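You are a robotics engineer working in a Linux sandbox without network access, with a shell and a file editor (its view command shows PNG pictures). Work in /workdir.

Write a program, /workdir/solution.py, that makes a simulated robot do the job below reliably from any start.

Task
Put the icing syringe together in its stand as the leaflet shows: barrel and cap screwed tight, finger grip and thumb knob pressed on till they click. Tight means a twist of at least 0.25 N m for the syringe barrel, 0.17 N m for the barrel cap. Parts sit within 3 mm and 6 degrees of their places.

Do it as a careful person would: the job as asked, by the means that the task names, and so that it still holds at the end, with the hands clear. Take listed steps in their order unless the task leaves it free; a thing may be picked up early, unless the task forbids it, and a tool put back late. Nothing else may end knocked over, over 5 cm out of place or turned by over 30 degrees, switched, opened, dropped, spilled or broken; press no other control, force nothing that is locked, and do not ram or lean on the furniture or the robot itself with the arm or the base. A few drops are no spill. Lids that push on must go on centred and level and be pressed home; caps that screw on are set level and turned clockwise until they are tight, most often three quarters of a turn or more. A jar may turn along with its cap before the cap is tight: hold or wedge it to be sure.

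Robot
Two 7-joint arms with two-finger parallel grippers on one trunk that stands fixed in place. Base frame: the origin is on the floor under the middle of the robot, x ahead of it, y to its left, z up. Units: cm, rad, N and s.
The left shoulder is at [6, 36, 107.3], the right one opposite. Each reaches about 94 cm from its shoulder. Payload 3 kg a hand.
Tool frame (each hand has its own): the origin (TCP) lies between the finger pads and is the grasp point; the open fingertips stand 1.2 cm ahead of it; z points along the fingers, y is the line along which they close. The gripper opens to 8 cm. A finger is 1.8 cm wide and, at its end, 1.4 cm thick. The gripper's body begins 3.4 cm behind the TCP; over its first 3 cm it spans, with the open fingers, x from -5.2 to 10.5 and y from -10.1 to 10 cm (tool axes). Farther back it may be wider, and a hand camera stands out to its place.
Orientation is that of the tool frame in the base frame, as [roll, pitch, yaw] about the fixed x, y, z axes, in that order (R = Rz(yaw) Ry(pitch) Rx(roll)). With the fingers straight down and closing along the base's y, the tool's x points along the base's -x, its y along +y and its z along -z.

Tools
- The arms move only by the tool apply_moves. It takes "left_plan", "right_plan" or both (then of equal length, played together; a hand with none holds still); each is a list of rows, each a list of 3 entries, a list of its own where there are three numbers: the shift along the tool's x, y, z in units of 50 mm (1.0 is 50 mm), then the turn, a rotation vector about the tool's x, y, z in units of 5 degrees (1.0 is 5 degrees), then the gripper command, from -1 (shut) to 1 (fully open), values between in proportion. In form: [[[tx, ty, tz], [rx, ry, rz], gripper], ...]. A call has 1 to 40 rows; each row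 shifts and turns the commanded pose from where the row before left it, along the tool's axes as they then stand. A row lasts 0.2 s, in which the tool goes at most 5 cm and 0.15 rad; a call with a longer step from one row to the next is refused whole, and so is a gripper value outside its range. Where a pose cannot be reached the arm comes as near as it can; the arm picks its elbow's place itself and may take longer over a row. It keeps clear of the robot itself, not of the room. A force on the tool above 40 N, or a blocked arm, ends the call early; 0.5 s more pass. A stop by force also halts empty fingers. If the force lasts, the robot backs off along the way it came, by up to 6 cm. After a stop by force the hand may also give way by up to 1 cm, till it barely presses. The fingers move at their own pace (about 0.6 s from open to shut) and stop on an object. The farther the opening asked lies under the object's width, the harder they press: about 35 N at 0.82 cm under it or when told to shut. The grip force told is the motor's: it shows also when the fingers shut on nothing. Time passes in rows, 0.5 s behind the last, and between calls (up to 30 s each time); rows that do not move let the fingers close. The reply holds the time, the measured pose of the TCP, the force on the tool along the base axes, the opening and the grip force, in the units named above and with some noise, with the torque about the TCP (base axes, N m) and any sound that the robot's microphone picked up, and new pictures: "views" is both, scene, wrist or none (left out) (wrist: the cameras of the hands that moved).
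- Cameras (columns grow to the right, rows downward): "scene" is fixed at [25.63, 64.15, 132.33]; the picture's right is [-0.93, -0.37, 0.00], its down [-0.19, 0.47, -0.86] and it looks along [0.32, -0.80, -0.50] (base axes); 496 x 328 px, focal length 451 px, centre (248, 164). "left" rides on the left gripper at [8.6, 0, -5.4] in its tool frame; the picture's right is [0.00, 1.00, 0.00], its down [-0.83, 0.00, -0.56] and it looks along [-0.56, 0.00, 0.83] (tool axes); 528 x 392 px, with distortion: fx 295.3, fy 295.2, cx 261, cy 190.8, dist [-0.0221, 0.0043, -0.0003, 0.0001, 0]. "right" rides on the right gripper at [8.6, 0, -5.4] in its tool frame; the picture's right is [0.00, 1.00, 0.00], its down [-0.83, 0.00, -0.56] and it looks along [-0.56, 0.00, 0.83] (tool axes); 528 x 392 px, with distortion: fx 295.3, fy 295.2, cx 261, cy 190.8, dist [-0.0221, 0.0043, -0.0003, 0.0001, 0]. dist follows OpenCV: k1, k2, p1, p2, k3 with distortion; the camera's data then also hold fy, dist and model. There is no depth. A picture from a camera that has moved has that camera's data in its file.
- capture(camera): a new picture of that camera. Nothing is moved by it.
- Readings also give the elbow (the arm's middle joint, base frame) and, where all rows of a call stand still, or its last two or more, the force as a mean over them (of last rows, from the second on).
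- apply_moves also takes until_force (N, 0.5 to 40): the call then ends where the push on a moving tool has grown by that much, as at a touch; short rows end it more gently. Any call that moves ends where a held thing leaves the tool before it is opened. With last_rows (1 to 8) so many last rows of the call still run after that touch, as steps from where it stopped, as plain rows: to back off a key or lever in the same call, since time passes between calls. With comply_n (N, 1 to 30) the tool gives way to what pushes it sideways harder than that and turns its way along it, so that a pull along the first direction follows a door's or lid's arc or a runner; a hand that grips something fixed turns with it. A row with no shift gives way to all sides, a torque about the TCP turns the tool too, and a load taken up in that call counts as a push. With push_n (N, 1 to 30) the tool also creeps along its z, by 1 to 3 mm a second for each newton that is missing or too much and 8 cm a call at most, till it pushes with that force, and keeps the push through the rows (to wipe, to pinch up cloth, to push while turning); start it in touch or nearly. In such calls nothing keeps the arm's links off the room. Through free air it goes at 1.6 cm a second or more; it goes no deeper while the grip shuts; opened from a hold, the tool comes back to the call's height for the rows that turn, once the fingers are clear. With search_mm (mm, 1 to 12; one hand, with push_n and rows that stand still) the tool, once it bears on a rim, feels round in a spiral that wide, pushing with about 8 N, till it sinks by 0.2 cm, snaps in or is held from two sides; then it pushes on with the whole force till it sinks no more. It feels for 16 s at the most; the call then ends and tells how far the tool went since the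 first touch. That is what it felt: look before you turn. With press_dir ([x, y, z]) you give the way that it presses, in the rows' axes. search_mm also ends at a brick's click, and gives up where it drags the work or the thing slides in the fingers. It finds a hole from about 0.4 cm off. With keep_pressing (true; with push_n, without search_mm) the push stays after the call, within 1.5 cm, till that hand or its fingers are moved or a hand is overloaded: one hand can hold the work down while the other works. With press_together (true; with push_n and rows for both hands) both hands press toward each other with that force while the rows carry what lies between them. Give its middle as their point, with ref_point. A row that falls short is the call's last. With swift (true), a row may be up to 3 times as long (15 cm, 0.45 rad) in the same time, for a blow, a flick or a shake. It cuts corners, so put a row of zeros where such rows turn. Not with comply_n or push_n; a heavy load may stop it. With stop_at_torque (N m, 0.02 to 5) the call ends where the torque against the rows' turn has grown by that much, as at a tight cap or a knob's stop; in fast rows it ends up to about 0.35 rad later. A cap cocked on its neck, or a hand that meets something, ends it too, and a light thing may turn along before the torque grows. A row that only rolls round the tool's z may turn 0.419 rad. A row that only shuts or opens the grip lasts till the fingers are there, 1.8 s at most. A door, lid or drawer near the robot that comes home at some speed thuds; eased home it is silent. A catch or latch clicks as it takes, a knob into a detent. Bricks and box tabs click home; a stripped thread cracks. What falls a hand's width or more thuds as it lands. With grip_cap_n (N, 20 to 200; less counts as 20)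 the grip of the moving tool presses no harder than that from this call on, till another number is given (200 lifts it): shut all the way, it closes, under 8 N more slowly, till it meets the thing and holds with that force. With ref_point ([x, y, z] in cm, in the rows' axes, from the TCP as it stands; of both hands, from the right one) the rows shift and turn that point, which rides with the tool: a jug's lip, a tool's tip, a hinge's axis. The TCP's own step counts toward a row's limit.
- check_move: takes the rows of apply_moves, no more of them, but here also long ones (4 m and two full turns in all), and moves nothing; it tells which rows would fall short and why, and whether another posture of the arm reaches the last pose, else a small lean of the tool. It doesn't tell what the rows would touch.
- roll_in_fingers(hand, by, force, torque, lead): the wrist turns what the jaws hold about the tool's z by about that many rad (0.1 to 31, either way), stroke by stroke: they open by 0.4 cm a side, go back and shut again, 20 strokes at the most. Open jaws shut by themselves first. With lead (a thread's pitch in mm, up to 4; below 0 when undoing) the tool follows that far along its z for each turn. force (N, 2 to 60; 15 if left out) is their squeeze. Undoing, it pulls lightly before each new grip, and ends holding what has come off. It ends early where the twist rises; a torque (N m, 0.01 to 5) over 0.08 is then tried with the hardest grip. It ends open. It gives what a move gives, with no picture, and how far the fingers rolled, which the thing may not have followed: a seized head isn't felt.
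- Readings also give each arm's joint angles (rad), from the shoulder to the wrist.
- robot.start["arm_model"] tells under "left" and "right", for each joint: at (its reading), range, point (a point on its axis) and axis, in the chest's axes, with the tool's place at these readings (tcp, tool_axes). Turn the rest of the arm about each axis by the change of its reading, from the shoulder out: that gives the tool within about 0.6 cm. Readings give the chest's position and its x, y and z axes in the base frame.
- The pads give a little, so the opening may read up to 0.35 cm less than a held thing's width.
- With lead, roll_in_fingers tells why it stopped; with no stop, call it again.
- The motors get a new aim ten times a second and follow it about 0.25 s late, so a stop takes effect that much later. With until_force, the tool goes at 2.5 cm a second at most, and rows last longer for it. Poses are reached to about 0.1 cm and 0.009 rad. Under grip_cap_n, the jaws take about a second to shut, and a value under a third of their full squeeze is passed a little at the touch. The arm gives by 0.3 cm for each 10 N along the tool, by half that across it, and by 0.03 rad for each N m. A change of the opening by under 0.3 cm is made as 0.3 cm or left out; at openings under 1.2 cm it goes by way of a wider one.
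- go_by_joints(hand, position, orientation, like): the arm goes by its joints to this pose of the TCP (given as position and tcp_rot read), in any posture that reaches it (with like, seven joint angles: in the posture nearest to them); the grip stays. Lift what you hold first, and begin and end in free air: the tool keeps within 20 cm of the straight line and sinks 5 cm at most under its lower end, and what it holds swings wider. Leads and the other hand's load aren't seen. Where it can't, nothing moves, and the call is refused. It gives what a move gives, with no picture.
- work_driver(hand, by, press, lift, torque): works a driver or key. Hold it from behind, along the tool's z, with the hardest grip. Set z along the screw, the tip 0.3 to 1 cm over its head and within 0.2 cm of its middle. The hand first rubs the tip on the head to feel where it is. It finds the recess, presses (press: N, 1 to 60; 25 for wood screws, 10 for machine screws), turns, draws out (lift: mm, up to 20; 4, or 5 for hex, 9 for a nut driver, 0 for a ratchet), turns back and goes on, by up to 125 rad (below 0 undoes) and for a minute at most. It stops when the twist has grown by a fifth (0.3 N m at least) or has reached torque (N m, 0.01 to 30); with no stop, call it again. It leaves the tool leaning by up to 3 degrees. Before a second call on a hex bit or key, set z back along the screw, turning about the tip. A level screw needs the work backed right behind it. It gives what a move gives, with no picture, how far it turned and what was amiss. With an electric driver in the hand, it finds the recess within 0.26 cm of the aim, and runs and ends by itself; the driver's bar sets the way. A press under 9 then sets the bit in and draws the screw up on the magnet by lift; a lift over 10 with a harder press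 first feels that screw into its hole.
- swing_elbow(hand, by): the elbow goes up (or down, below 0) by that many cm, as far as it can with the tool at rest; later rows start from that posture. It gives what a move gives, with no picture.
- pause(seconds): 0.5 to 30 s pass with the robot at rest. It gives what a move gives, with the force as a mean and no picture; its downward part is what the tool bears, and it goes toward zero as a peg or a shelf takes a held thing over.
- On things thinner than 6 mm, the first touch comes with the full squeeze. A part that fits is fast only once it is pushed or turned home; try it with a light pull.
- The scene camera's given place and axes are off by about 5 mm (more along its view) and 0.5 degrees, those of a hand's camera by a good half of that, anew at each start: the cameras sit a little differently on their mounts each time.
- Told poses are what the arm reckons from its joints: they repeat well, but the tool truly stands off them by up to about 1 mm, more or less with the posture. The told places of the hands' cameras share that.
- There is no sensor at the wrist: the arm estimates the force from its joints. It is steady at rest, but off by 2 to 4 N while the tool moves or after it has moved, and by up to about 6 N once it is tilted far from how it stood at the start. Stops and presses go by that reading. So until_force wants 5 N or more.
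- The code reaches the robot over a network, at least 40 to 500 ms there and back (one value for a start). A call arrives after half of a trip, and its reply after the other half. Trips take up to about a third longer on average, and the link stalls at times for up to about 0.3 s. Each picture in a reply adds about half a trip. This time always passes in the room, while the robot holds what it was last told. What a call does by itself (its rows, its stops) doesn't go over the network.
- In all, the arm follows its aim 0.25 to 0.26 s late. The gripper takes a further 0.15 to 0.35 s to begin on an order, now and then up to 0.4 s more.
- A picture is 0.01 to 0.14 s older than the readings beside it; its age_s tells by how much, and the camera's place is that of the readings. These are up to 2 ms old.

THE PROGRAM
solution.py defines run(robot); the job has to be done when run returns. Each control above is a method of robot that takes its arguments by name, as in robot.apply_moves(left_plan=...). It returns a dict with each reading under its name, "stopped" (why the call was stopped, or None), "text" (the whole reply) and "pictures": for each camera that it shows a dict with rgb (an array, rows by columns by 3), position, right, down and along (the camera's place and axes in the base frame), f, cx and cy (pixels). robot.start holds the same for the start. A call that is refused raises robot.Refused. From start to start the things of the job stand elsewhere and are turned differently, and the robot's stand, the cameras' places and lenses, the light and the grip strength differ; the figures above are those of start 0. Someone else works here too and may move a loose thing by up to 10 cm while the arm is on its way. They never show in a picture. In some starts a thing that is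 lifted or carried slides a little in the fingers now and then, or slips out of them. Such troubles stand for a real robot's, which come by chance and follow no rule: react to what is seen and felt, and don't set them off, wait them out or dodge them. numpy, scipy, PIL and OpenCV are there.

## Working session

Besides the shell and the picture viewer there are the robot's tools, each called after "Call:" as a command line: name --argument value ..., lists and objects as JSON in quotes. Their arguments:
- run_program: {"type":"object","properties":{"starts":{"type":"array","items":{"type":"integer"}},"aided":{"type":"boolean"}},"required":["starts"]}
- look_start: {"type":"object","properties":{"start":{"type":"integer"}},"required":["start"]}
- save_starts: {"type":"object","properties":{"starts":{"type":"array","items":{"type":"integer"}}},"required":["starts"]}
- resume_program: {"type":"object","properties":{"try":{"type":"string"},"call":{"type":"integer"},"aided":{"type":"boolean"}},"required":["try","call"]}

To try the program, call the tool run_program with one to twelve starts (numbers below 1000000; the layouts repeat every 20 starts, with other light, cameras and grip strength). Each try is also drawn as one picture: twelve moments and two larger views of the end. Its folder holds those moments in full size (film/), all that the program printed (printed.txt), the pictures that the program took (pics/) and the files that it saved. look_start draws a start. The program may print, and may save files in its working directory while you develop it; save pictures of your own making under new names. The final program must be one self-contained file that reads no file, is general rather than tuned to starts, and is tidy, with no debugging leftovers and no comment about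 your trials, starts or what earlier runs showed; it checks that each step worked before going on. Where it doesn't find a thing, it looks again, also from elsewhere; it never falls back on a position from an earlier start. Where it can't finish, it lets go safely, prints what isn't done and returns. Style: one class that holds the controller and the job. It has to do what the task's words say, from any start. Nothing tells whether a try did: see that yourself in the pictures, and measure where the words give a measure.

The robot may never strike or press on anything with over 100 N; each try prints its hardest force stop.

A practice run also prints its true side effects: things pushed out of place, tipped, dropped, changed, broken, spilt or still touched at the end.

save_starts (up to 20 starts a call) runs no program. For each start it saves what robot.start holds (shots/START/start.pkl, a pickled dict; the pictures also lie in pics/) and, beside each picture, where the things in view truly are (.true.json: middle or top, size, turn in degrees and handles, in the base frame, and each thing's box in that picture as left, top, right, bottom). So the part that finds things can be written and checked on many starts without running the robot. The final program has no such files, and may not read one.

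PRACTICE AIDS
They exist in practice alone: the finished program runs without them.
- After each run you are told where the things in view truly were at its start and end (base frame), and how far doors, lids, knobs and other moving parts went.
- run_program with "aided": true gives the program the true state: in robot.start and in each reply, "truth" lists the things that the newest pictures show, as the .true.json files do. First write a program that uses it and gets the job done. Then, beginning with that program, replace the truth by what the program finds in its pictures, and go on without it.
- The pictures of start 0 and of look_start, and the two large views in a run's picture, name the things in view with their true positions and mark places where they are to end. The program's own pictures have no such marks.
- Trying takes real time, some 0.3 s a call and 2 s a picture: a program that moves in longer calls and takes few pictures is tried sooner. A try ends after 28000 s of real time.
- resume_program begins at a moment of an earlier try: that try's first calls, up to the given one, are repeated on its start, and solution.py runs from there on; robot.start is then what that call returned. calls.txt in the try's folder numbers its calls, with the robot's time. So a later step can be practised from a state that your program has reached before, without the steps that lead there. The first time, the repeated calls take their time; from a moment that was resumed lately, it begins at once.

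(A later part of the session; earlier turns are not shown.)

Call:
run_program --starts '[30,38,41,43]' --aided true

```text
start 30: the program ran to its end; ended at 408 s after 277 calls; force stops 0; side effects: none; picture: runs/028_start30/film.png
truly, at the start (base frame, cm): syringe stand middle [59.7, 2.3, 77.2], turned -88.0 degrees; nozzle ring middle [48.1, -5.3, 75.1], turned -53.0 degrees; star nozzle middle [65.9, -10.1, 76.8], turned -86.0 degrees; silicone seal middle [58.8, 27.1, 78.4], turned -87.0 degrees; syringe plunger middle [56.4, -10.3, 80.7], turned 36.0 degrees; syringe barrel middle [59.8, -22.0, 76.0], turned -100.0 degrees; barrel cap middle [45.5, 5.1, 75.4], turned 165.0 degrees; finger grip middle [49.9, 27.8, 75.3], turned -112.0 degrees; thumb knob middle [48.6, 13.2, 74.9], turned 132.0 degrees; nozzle holder middle [59.0, 23.5, 76.2], turned -87.0 degrees; syringe leaflet middle [76.9, 2.0, 88.3], turned -90.0 degrees; roller cage middle [54.5, 43.4, 74.9], turned -72.0 degrees; turntable leaflet middle [76.8, 57.5, 88.3], turned -90.0 degrees
truly, at the end (base frame, cm): syringe stand middle [59.7, 2.3, 77.2], turned -88.0 degrees; nozzle ring middle [59.7, 2.3, 80.7], turned -88.0 degrees; star nozzle middle [59.7, 2.3, 79.8], turned -90.0 degrees; silicone seal middle [59.5, 11.9, 74.3], turned -136.0 degrees; syringe plunger middle [56.4, -10.3, 80.7], turned 36.0 degrees; syringe barrel middle [59.8, -22.0, 76.0], turned -100.0 degrees; barrel cap middle [45.5, 5.1, 75.4], turned 165.0 degrees; finger grip middle [49.9, 27.8, 75.3], turned -112.0 degrees; thumb knob middle [48.6, 13.2, 74.9], turned 132.0 degrees; bronze bush middle [47.0, 52.5, 74.9], turned -90.0 degrees; roller cage middle [54.5, 43.4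, 74.9], turned -72.0 degrees; turntable foot middle [56.5, 65.0, 77.1], turned -90.0 degrees; nozzle holder middle [59.0, 23.5, 76.2], turned -87.0 degrees
Not done: seal, barrel, plunger, cap, grip, knob; the fingers did not close on the part.

start 38: the program ran to its end; ended at 756 s after 526 calls; force stops 0; side effects: none; picture: runs/028_start38/film.png
truly, at the start (base frame, cm): syringe stand middle [58.9, -7.9, 77.2], turned 79.0 degrees; nozzle ring middle [49.7, 18.5, 75.1], turned 173.0 degrees; star nozzle middle [59.4, -19.3, 76.8], turned 140.0 degrees; silicone seal middle [60.7, 11.7, 78.4], turned -81.0 degrees; syringe plunger middle [52.5, 11.1, 80.7], turned -50.0 degrees; syringe barrel middle [61.1, -26.3, 76.0], turned 4.0 degrees; barrel cap middle [46.3, -12.9, 75.4], turned -162.0 degrees; finger grip middle [45.3, 4.5, 75.3], turned -81.0 degrees; thumb knob middle [50.7, -22.1, 74.9], turned 107.0 degrees; nozzle holder middle [61.2, 8.2, 76.2], turned -81.0 degrees; syringe leaflet middle [75.8, -8.3, 88.3], turned -90.0 degrees; roller cage middle [54.5, 33.4, 74.9], turned -72.0 degrees; bronze bush middle [47.0, 42.5, 74.9], turned -90.0 degrees
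truly, at the end (base frame, cm): syringe stand middle [59.1, -7.9, 77.2], turned 72.0 degrees; nozzle ring middle [59.0, -7.9, 80.7], turned -169.0 degrees; star nozzle middle [59.0, -7.9, 79.8], turned 105.0 degrees; silicone seal middle [59.1, -8.0, 80.6], turned -84.0 degrees; syringe plunger middle [59.0, -8.0, 89.4], turned -60.0 degrees; syringe barrel middle [59.0, -7.9, 85.9], turned 119.0 degrees; barrel cap middle [59.0, -7.9, 91.1], turned 98.0 degrees; finger grip middle [59.0, -7.9, 92.7], turned -109.0 degrees; thumb knob middle [59.0, -8.0, 96.1], turned 56.0 degrees; bronze bush middle [47.0, 42.5, 74.9], turned -90.0 degrees; roller cage middle [54.5, 33.4, 74.9], turned -72.0 degrees; turntable foot middle [56.5, 55.0, 77.1], turned -90.0 degrees; centre knob middle [45.5, 65.5, 74.7], turned -90.0 degrees

start 41: the program ran to its end; ended at 384 s after 229 calls; force stops 0; side effects: none; picture: runs/028_start41/film.png
truly, at the start (base frame, cm): syringe stand middle [53.3, -1.4, 77.2], turned -93.0 degrees; nozzle ring middle [41.0, 12.5, 75.1], turned -93.0 degrees; star nozzle middle [43.3, 22.9, 76.8], turned -137.0 degrees; silicone seal middle [54.9, 18.8, 78.4], turned -90.0 degrees; syringe plunger middle [60.0, -28.7, 80.7], turned 160.0 degrees; syringe barrel middle [48.9, -21.3, 76.0], turned 50.0 degrees; barrel cap middle [41.7, 0.5, 75.4], turned 58.0 degrees; finger grip middle [40.0, -8.5, 75.3], turned 86.0 degrees; thumb knob middle [63.3, -18.6, 74.9], turned -132.0 degrees; syringe leaflet middle [69.2, 6.6, 88.3], turned -91.0 degrees; nozzle holder middle [54.9, 15.2, 76.2], turned -90.0 degrees; turntable leaflet middle [71.9, 52.5, 88.3], turned -90.0 degrees; roller cage middle [49.5, 38.4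, 74.9], turned -72.0 degrees
truly, at the end (base frame, cm): syringe stand middle [53.3, -1.4, 77.2], turned -93.0 degrees; nozzle ring middle [53.3, -1.4, 80.7], turned -93.0 degrees; star nozzle middle [53.4, -1.5, 79.8], turned 26.0 degrees; silicone seal middle [54.4, 14.2, 77.9], turned -73.0 degrees; syringe plunger middle [60.0, -28.7, 80.7], turned 160.0 degrees; syringe barrel middle [48.9, -21.3, 76.0], turned 50.0 degrees; barrel cap middle [41.7, 0.5, 75.4], turned 58.0 degrees; finger grip middle [40.0, -8.5, 75.3], turned 86.0 degrees; thumb knob middle [63.3, -18.6, 74.9], turned -132.0 degrees; bronze bush middle [42.0, 47.5, 74.9], turned -90.0 degrees; roller cage middle [49.5, 38.4, 74.9], turned -72.0 degrees; turntable foot middle [51.5, 60.0, 77.1], turned -90.0 degrees; centre knob middle [40.5, 70.5, 74.7], turned -90.0 degrees; turntable leaflet middle [71.9, 52.5, 88.3], turned -90.0 degrees
Not done: seal, barrel, plunger, cap, grip, knob; the fingers did not close on the part.

start 43: the program ran to its end; ended at 458 s after 264 calls; force stops 0; side effects: none; picture: runs/028_start43/film.png
truly, at the start (base frame, cm): syringe stand middle [42.0, 1.7, 77.2], turned -109.0 degrees; nozzle ring middle [44.4, 17.0, 75.1], turned 134.0 degrees; star nozzle middle [57.7, 2.8, 76.8], turned 15.0 degrees; silicone seal middle [54.6, 21.5, 78.4], turned -81.0 degrees; syringe plunger middle [37.9, -19.1, 80.7], turned 122.0 degrees; syringe barrel middle [52.8, -16.6, 76.0], turned 114.0 degrees; barrel cap middle [44.6, -12.4, 75.4], turned -81.0 degrees; finger grip middle [46.8, -28.3, 75.3], turned 143.0 degrees; thumb knob middle [67.1, -29.2, 74.9], turned 139.0 degrees; syringe leaflet middle [70.0, -2.7,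 88.3], turned -88.0 degrees; nozzle holder middle [55.2, 17.9, 76.2], turned -81.0 degrees; roller cage middle [49.5, 38.4, 74.9], turned -72.0 degrees
truly, at the end (base frame, cm): syringe stand middle [42.0, 1.7, 77.2], turned -109.0 degrees; nozzle ring middle [42.0, 1.7, 80.7], turned 131.0 degrees; star nozzle middle [52.0, 15.0, 75.6], turned 20.0 degrees; silicone seal middle [55.2, 21.7, 78.4], turned -77.0 degrees; syringe plunger middle [37.9, -19.1, 80.7], turned 122.0 degrees; syringe barrel middle [52.8, -16.6, 76.0], turned 114.0 degrees; barrel cap middle [44.6, -12.4, 75.4], turned -81.0 degrees; finger grip middle [46.8, -28.3, 75.3], turned 143.0 degrees; thumb knob middle [67.1, -29.2, 74.9], turned 139.0 degrees; bronze bush middle [42.0, 47.5, 74.9], turned -90.0 degrees; roller cage middle [49.5, 38.4, 74.9], turned -72.0 degrees; turntable foot middle [51.5, 60.0, 77.1], turned -90.0 degrees; turntable leaflet middle [71.8, 52.5, 88.3], turned -90.0 degrees
Not done: nozzle, seal, barrel, plunger, cap, grip, knob; there is no way to get at the nozzle.
```

```bash
cd /workdir; f(){ echo ==== $1; cut -c1-200 runs/028_start$1/log.txt | grep -v -e picture -e is_home -e height_over -e '^ *> ' | sed -n "/$2/,\$p" | head -$3; }; f 30 'DROP seal' 32; f 41 'DROP seal' 26; f 43 'DROP nozzle' 45
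```

```text
==== 30
  DROP seal 6 11
  !! send RuntimeError('the seal slipped out of the fingers')
  search True seal at [59.57, 11.93, 74.25] tilt 0.0 yaw 0.8 m 0.79 sh 1.00 | true [59.6, 11.8, 74.3] t0 y-136 (1.4s)
  plan left kind 0 slant 0 op 5.2 cost 3.4 rest None (0.1s)
  track True seal at [59.56, 11.86, 74.25] tilt 0.0 yaw 0.8 m 0.67 sh 1.00 | true [59.6, 11.8, 74.3] t0 y-136 (0.0s)
  #196 t298 {'until_force': 7} [59.52, 11.87, 75.27] F [3.3, 1.2, 1.9] op 5.19 0.0  
  #197 t299 {'until_force': 5} [59.52, 11.87, 75.25] F [1.7, -1.7, 1.1] op 5.19 0.2 stopped in row 1 (left hand): touch 
  #198 t300 {'grip_cap_n': 20} [59.52, 11.87, 75.27] F [1.3, -1.2, 2.3] op 3.64 2.3  
  !! close_on RuntimeError('the fingers did not close on the part')
  plan left kind 0 slant 0 op 5.2 cost 3.3 rest None (0.1s)
  track True seal at [59.51, 11.92, 74.26] tilt 0.0 yaw 0.8 m 0.67 sh 1.00 | true [59.5, 11.8, 74.3] t0 y-136 (0.1s)
  #209 t314 {'until_force': 7} [59.48, 11.88, 75.26] F [1.0, 0.6, 3.5] op 5.14 0.0  
  #210 t315 {'until_force': 5} [59.48, 11.95, 75.23] F [-0.2, 0.3, 1.4] op 5.14 0.1 stopped in row 1 (left hand): touch 
  #211 t316 {'grip_cap_n': 20} [59.51, 11.93, 75.26] F [1.0, 1.0, 1.0] op 3.58 3.4 stopped in row 1 (left hand): the held thing left the tool; the commanded pose is now the measured one 
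  !! close_on RuntimeError('the fingers did not close on the part')
  plan left kind 0 slant 0 op 5.2 cost 4.8 rest None (0.1s)
  track True seal at [59.53, 11.93, 74.23] tilt 0.0 yaw 0.8 m 0.65 sh 1.00 | true [59.6, 11.9, 74.3] t0 y-135 (0.1s)
  #221 t331 {'until_force': 7} [59.55, 11.93, 75.27] F [0.6, 0.3, 3.1] op 5.19 0.0  
  #222 t332 {'until_force': 5} [59.56, 11.95, 75.22] F [0.7, -0.5, 2.5] op 5.19 0.1 stopped in row 1 (left hand): touch 
  #223 t334 {'grip_cap_n': 20} [59.51, 11.93, 75.24] F [0.5, 0.5, 0.8] op 3.63 2.4  
  !! close_on RuntimeError('the fingers did not close on the part')
  plan left kind 0 slant 0 op 5.2 cost 3.5 rest None (0.1s)
  track True seal at [59.56, 11.94, 74.25] tilt 0.0 yaw 0.8 m 0.65 sh 1.00 | true [59.5, 11.9, 74.3] t0 y-136 (0.1s)
  #235 t351 {'until_force': 7} [59.55, 12.02, 75.27] F [-1.9, -1.1, 2.5] op 5.12 0.1  
  #236 t352 {'until_force': 5} [59.59, 11.97, 75.23] F [-1.4, -0.5, 4.7] op 5.12 0.2 stopped in row 1 (left hand): touch 
  #237 t354 {'grip_cap_n': 20} [59.59, 11.97, 75.24] F [-1.6, -0.5, 3.7] op 3.63 3.2  
  !! close_on RuntimeError('the fingers did not close on the part')
  plan left kind 0 slant 0 op 5.2 cost 4.3 rest None (0.1s)
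  track True seal at [59.49, 11.99, 74.28] tilt 0.0 yaw 0.8 m 0.64 sh 1.00 | true [59.5, 11.9, 74.3] t0 y-136 (0.1s)
  #248 t368 {'until_force': 7} [59.46, 11.99, 75.33] F [-1.4, -2.5, 2.8] op 5.14 0.0  
  #249 t369 {'until_force': 5} [59.46, 11.97, 75.24] F [-0.8, -2.3, 2.6] op 5.14 0.1 stopped in row 1 (left hand): touch 
  #250 t370 {'grip_cap_n': 20} [59.47, 11.97, 75.25] F [-0.7, -2.1, 2.8] op 3.64 3.3  
==== 41
  DROP seal 0 11
  !! send RuntimeError('the seal slipped out of the fingers')
  search True seal at [54.52, 14.13, 78.08] tilt 0.0 yaw 3.6 m 0.73 sh 1.00 | true [54.5, 14.0, 77.9] t0 y-71 (0.7s)
  plan left kind 0 slant 0 op 5.2 cost 3.0 rest None (0.1s)
  track True seal at [54.52, 14.09, 77.97] tilt 0.0 yaw 3.6 m 0.66 sh 1.00 | true [54.5, 14.0, 77.9] t0 y-71 (0.1s)
  #154 t260 {'until_force': 7} [54.53, 14.05, 79.1] F [-0.1, -2.8, 1.0] op 5.19 0.1  
  #155 t262 {'until_force': 5} [54.49, 14.12, 78.83] F [-1.6, -1.1, -1.0] op 5.19 0.1 stopped in row 2 (left hand): touch 
  #156 t263 {'grip_cap_n': 20} [54.49, 14.12, 78.84] F [-1.0, -1.1, -1.3] op 3.64 1.3  
  !! close_on RuntimeError('the fingers did not close on the part')
  plan left kind 0 slant 3 op 4.9 cost 3.3 rest 0 (0.7s)
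  track True seal at [54.47, 14.13, 77.9] tilt 0.0 yaw 3.6 m 0.64 sh 1.00 | true [54.5, 14.1, 77.9] t0 y-72 (0.1s)
  #166 t279 {'until_force': 7} [54.46, 14.07, 79.02] F [-0.9, -2.2, 1.4] op 4.84 0.1  
  #167 t280 {'until_force': 5} [54.49, 14.01, 78.87] F [-1.5, -0.6, 0.5] op 4.84 0.0 stopped in row 1 (left hand): touch 
  #168 t282 {'grip_cap_n': 20} [54.44, 14.06, 78.89] F [0.6, -0.9, 1.0] op 3.63 3.1 stopped in row 1 (left hand): the held thing left the tool; the commanded pose is now the measured one 
  !! close_on RuntimeError('the fingers did not close on the part')
  plan right kind 0 slant 0 op 4.9 cost 4.6 rest None (0.7s)
  track True seal at [54.39, 13.96, 77.93] tilt 0.0 yaw 3.6 m 0.76 sh 1.00 | true [54.4, 14.1, 77.9] t0 y-71 (0.1s)
  #181 t305 {'until_force': 7} [54.41, 13.94, 79.59] F [-0.7, 0.4, 2.1] op 4.86 0.0 stopped in row 7 (right hand): touch 
  !! reach_for RuntimeError('the fingers met something on their way to the seal')
  plan right kind 0 slant 0 op 4.9 cost 3.4 rest None (0.6s)
  track True seal at [54.4, 13.99, 77.94] tilt 0.0 yaw 3.6 m 0.75 sh 1.00 | true [54.4, 14.1, 77.9] t0 y-71 (0.1s)
  #191 t321 {'until_force': 7} [54.43, 14.04, 79.13] F [-0.8, 0.7, 1.7] op 4.86 0.1  
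  #192 t322 {'until_force': 5} [54.4, 13.97, 78.88] F [-1.1, -1.5, 1.1] op 4.86 0.1  
  #193 t323 {'grip_cap_n': 20} [54.38, 13.97, 78.87] F [-0.8, -1.3, 1.4] op 3.63 2.3  
  !! close_on RuntimeError('the fingers did not close on the part')
  plan left kind 0 slant 1 op 4.9 cost 3.5 rest None (0.7s)
==== 43
  DROP nozzle 4 19
  !! send RuntimeError('the nozzle slipped out of the fingers')
  search True nozzle at [53.49, 9.59, 76.76] tilt 139.3 yaw 77.5 m 0.65 sh 1.00 | true [53.4, 9.6, 76.8] t140 y35 (5.6s)
   search True nozzle at [53.45, 9.58, 76.81] tilt 140.0 yaw 69.7 m 0.62 sh 1.00 | true [53.4, 9.6, 76.8] t140 y35 (5.0s)
  shove left [-9.37, 7.71, 0.0] cost 7.6 (0.8s)
  track True nozzle at [53.48, 9.57, 76.74] tilt 139.2 yaw 69.4 m 0.53 sh 1.00 | true [53.4, 9.6, 76.8] t140 y35 (0.0s)
  #165 t262 {'until_force': 7} [56.53, 11.17, 78.29] F [1.0, 1.6, -1.2] op 8.0 0.1  
  #166 t269 {'until_force': 12} [47.05, 18.79, 78.37] F [0.2, 1.7, -1.5] op 8.0 0.0  
   search True nozzle at [50.45, 17.22, 75.59] tilt 62.5 yaw -137.1 m 0.58 sh 1.00 | true [50.4, 17.2, 75.7] t63 y120 (2.6s)
  plan right kind 0 slant 5 op 3.8 cost 6.6 rest None (0.8s)
  track True nozzle at [50.4, 17.24, 75.6] tilt 62.3 yaw -137.4 m 0.59 sh 1.00 | true [50.4, 17.2, 75.7] t63 y120 (0.0s)
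  #189 t308 {'until_force': 7} [48.3, 19.08, 77.09] F [-0.6, -2.6, -1.1] op 3.91 0.1  
  #190 t310 {'grip_cap_n': 25} [48.26, 19.08, 77.09] F [-1.7, -2.7, -1.0] op 1.98 24.3  
  #191 t312 {} [48.28, 19.1, 80.08] F [-0.9, -2.5, -1.7] op 1.46 0.2 stopped in row 3 (right hand): the held thing left the tool; the commanded pose is now the measured one 
  !! send RuntimeError('the nozzle slipped out of the fingers')
  search True seal at [55.22, 21.72, 78.31] tilt 0.0 yaw -0.3 m 0.79 sh 1.00 | true [55.2, 21.7, 78.4] t0 y-77 (0.1s)
  search True nozzle at [50.27, 15.99, 75.49] tilt 63.1 yaw -71.4 m 0.58 sh 0.90 | true [50.2, 16.0, 75.7] t63 y92 (3.7s)
  plan right kind 0 slant 30 op 3.3 cost 1.8 rest None (0.1s)
  track True nozzle at [50.24, 15.99, 75.66] tilt 62.5 yaw -72.1 m 0.55 sh 1.00 | true [50.2, 16.0, 75.7] t63 y92 (0.0s)
  #209 t339 {'until_force': 7} [47.93, 15.05, 77.42] F [-0.5, -2.1, -1.0] op 3.25 0.2  
  #210 t341 {'grip_cap_n': 25} [47.93, 15.04, 77.37] F [-2.3, -0.8, -0.7] op 2.11 21.2  
  #211 t343 {} [47.92, 15.05, 80.31] F [0.5, -1.2, -1.0] op 0.99 0.1 stopped in row 3 (right hand): the held thing left the tool; the commanded pose is now the measured one 
  !! send RuntimeError('the nozzle slipped out of the fingers')
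  search True nozzle at [52.32, 15.05, 75.44] tilt 68.0 yaw -23.2 m 0.62 sh 0.71 | true [52.0, 15.0, 75.6] t63 y20 (2.6s)
   search True nozzle at [52.12, 15.03, 75.69] tilt 67.3 yaw 174.4 m 0.55 sh 0.73 | true [52.0, 15.0, 75.6] t63 y20 (3.8s)
  !! plan_shove RuntimeError('there is no way to get at the nozzle')
   search True nozzle at [52.08, 15.02, 75.67] tilt 66.6 yaw 138.8 m 0.57 sh 0.73 | true [52.0, 15.0, 75.6] t63 y20 (4.1s)
  !! plan_shove RuntimeError('there is no way to get at the nozzle')
   search True nozzle at [52.06, 15.02, 75.66] tilt 65.6 yaw 151.8 m 0.59 sh 0.74 | true [52.0, 15.0, 75.6] t63 y20 (4.0s)
  !! plan_shove RuntimeError('there is no way to get at the nozzle')
   search True nozzle at [52.04, 14.98, 75.64] tilt 65.0 yaw -29.9 m 0.57 sh 0.74 | true [52.0, 15.0, 75.6] t63 y20 (3.9s)
  !! plan_shove RuntimeError('there is no way to get at the nozzle')
!! attempt RuntimeError(RuntimeError('there is no way to get at the nozzle'))
END t458 cpu123 pics 65
```

```bash
cd /workdir && ls && wc -l src/* && cat tools/build.sh && cat dev/drop.py
```

```text
dev
old
pics
runs
shots
solution.py
src
start0
tools
view
  170 src/1_geometry.py
  211 src/2_vision.py
  208 src/3_finding.py
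  160 src/4_arm.py
  889 src/5_job.py
 1638 total
# sh tools/build.sh [dev]
cd /workdir; cat src/[1-9]_*.py > solution.py; if [ "$1" = dev ]; then cat dev/wrap.py $2 >> solution.py; fi; python -c "import ast;ast.parse(open('solution.py').read())"; wc -l solution.py

# ---- practice only: lets parts go on purpose in their first carry
import os as _os,re as _re
_seed=int(_re.search(r'start(\d+)',_os.getcwd())[1]); _rng=np.random.default_rng(_seed)
_todo={n for n in PARTS if _rng.random()<0.7}; _travel=SyringeJob.travel; _move=SyringeJob.move; _arm=[0]
def _t(job,goal):
    _arm[0]=bool(job.load and job.load.name in _todo and (job.load.name!='barrel' or _rng.random()<.6))
    try: return _travel(job,goal)
    finally: _arm[0]=0
def _m(job,poses):
    if not _arm[0]: return _move(job,poses)
    _todo.discard(job.load.name); k=int(_rng.integers(0,max(1,min(len(poses),12)-2))); rows=job.rows(poses[:k+3])
    for r in rows[k:]: r[2]=(job.load.width+.7)/4-1
    _p('DROP',job.load.name,k,len(poses)); job.send(rows); raise RuntimeError('dropped')
SyringeJob.travel,SyringeJob.move=_t,_m
```

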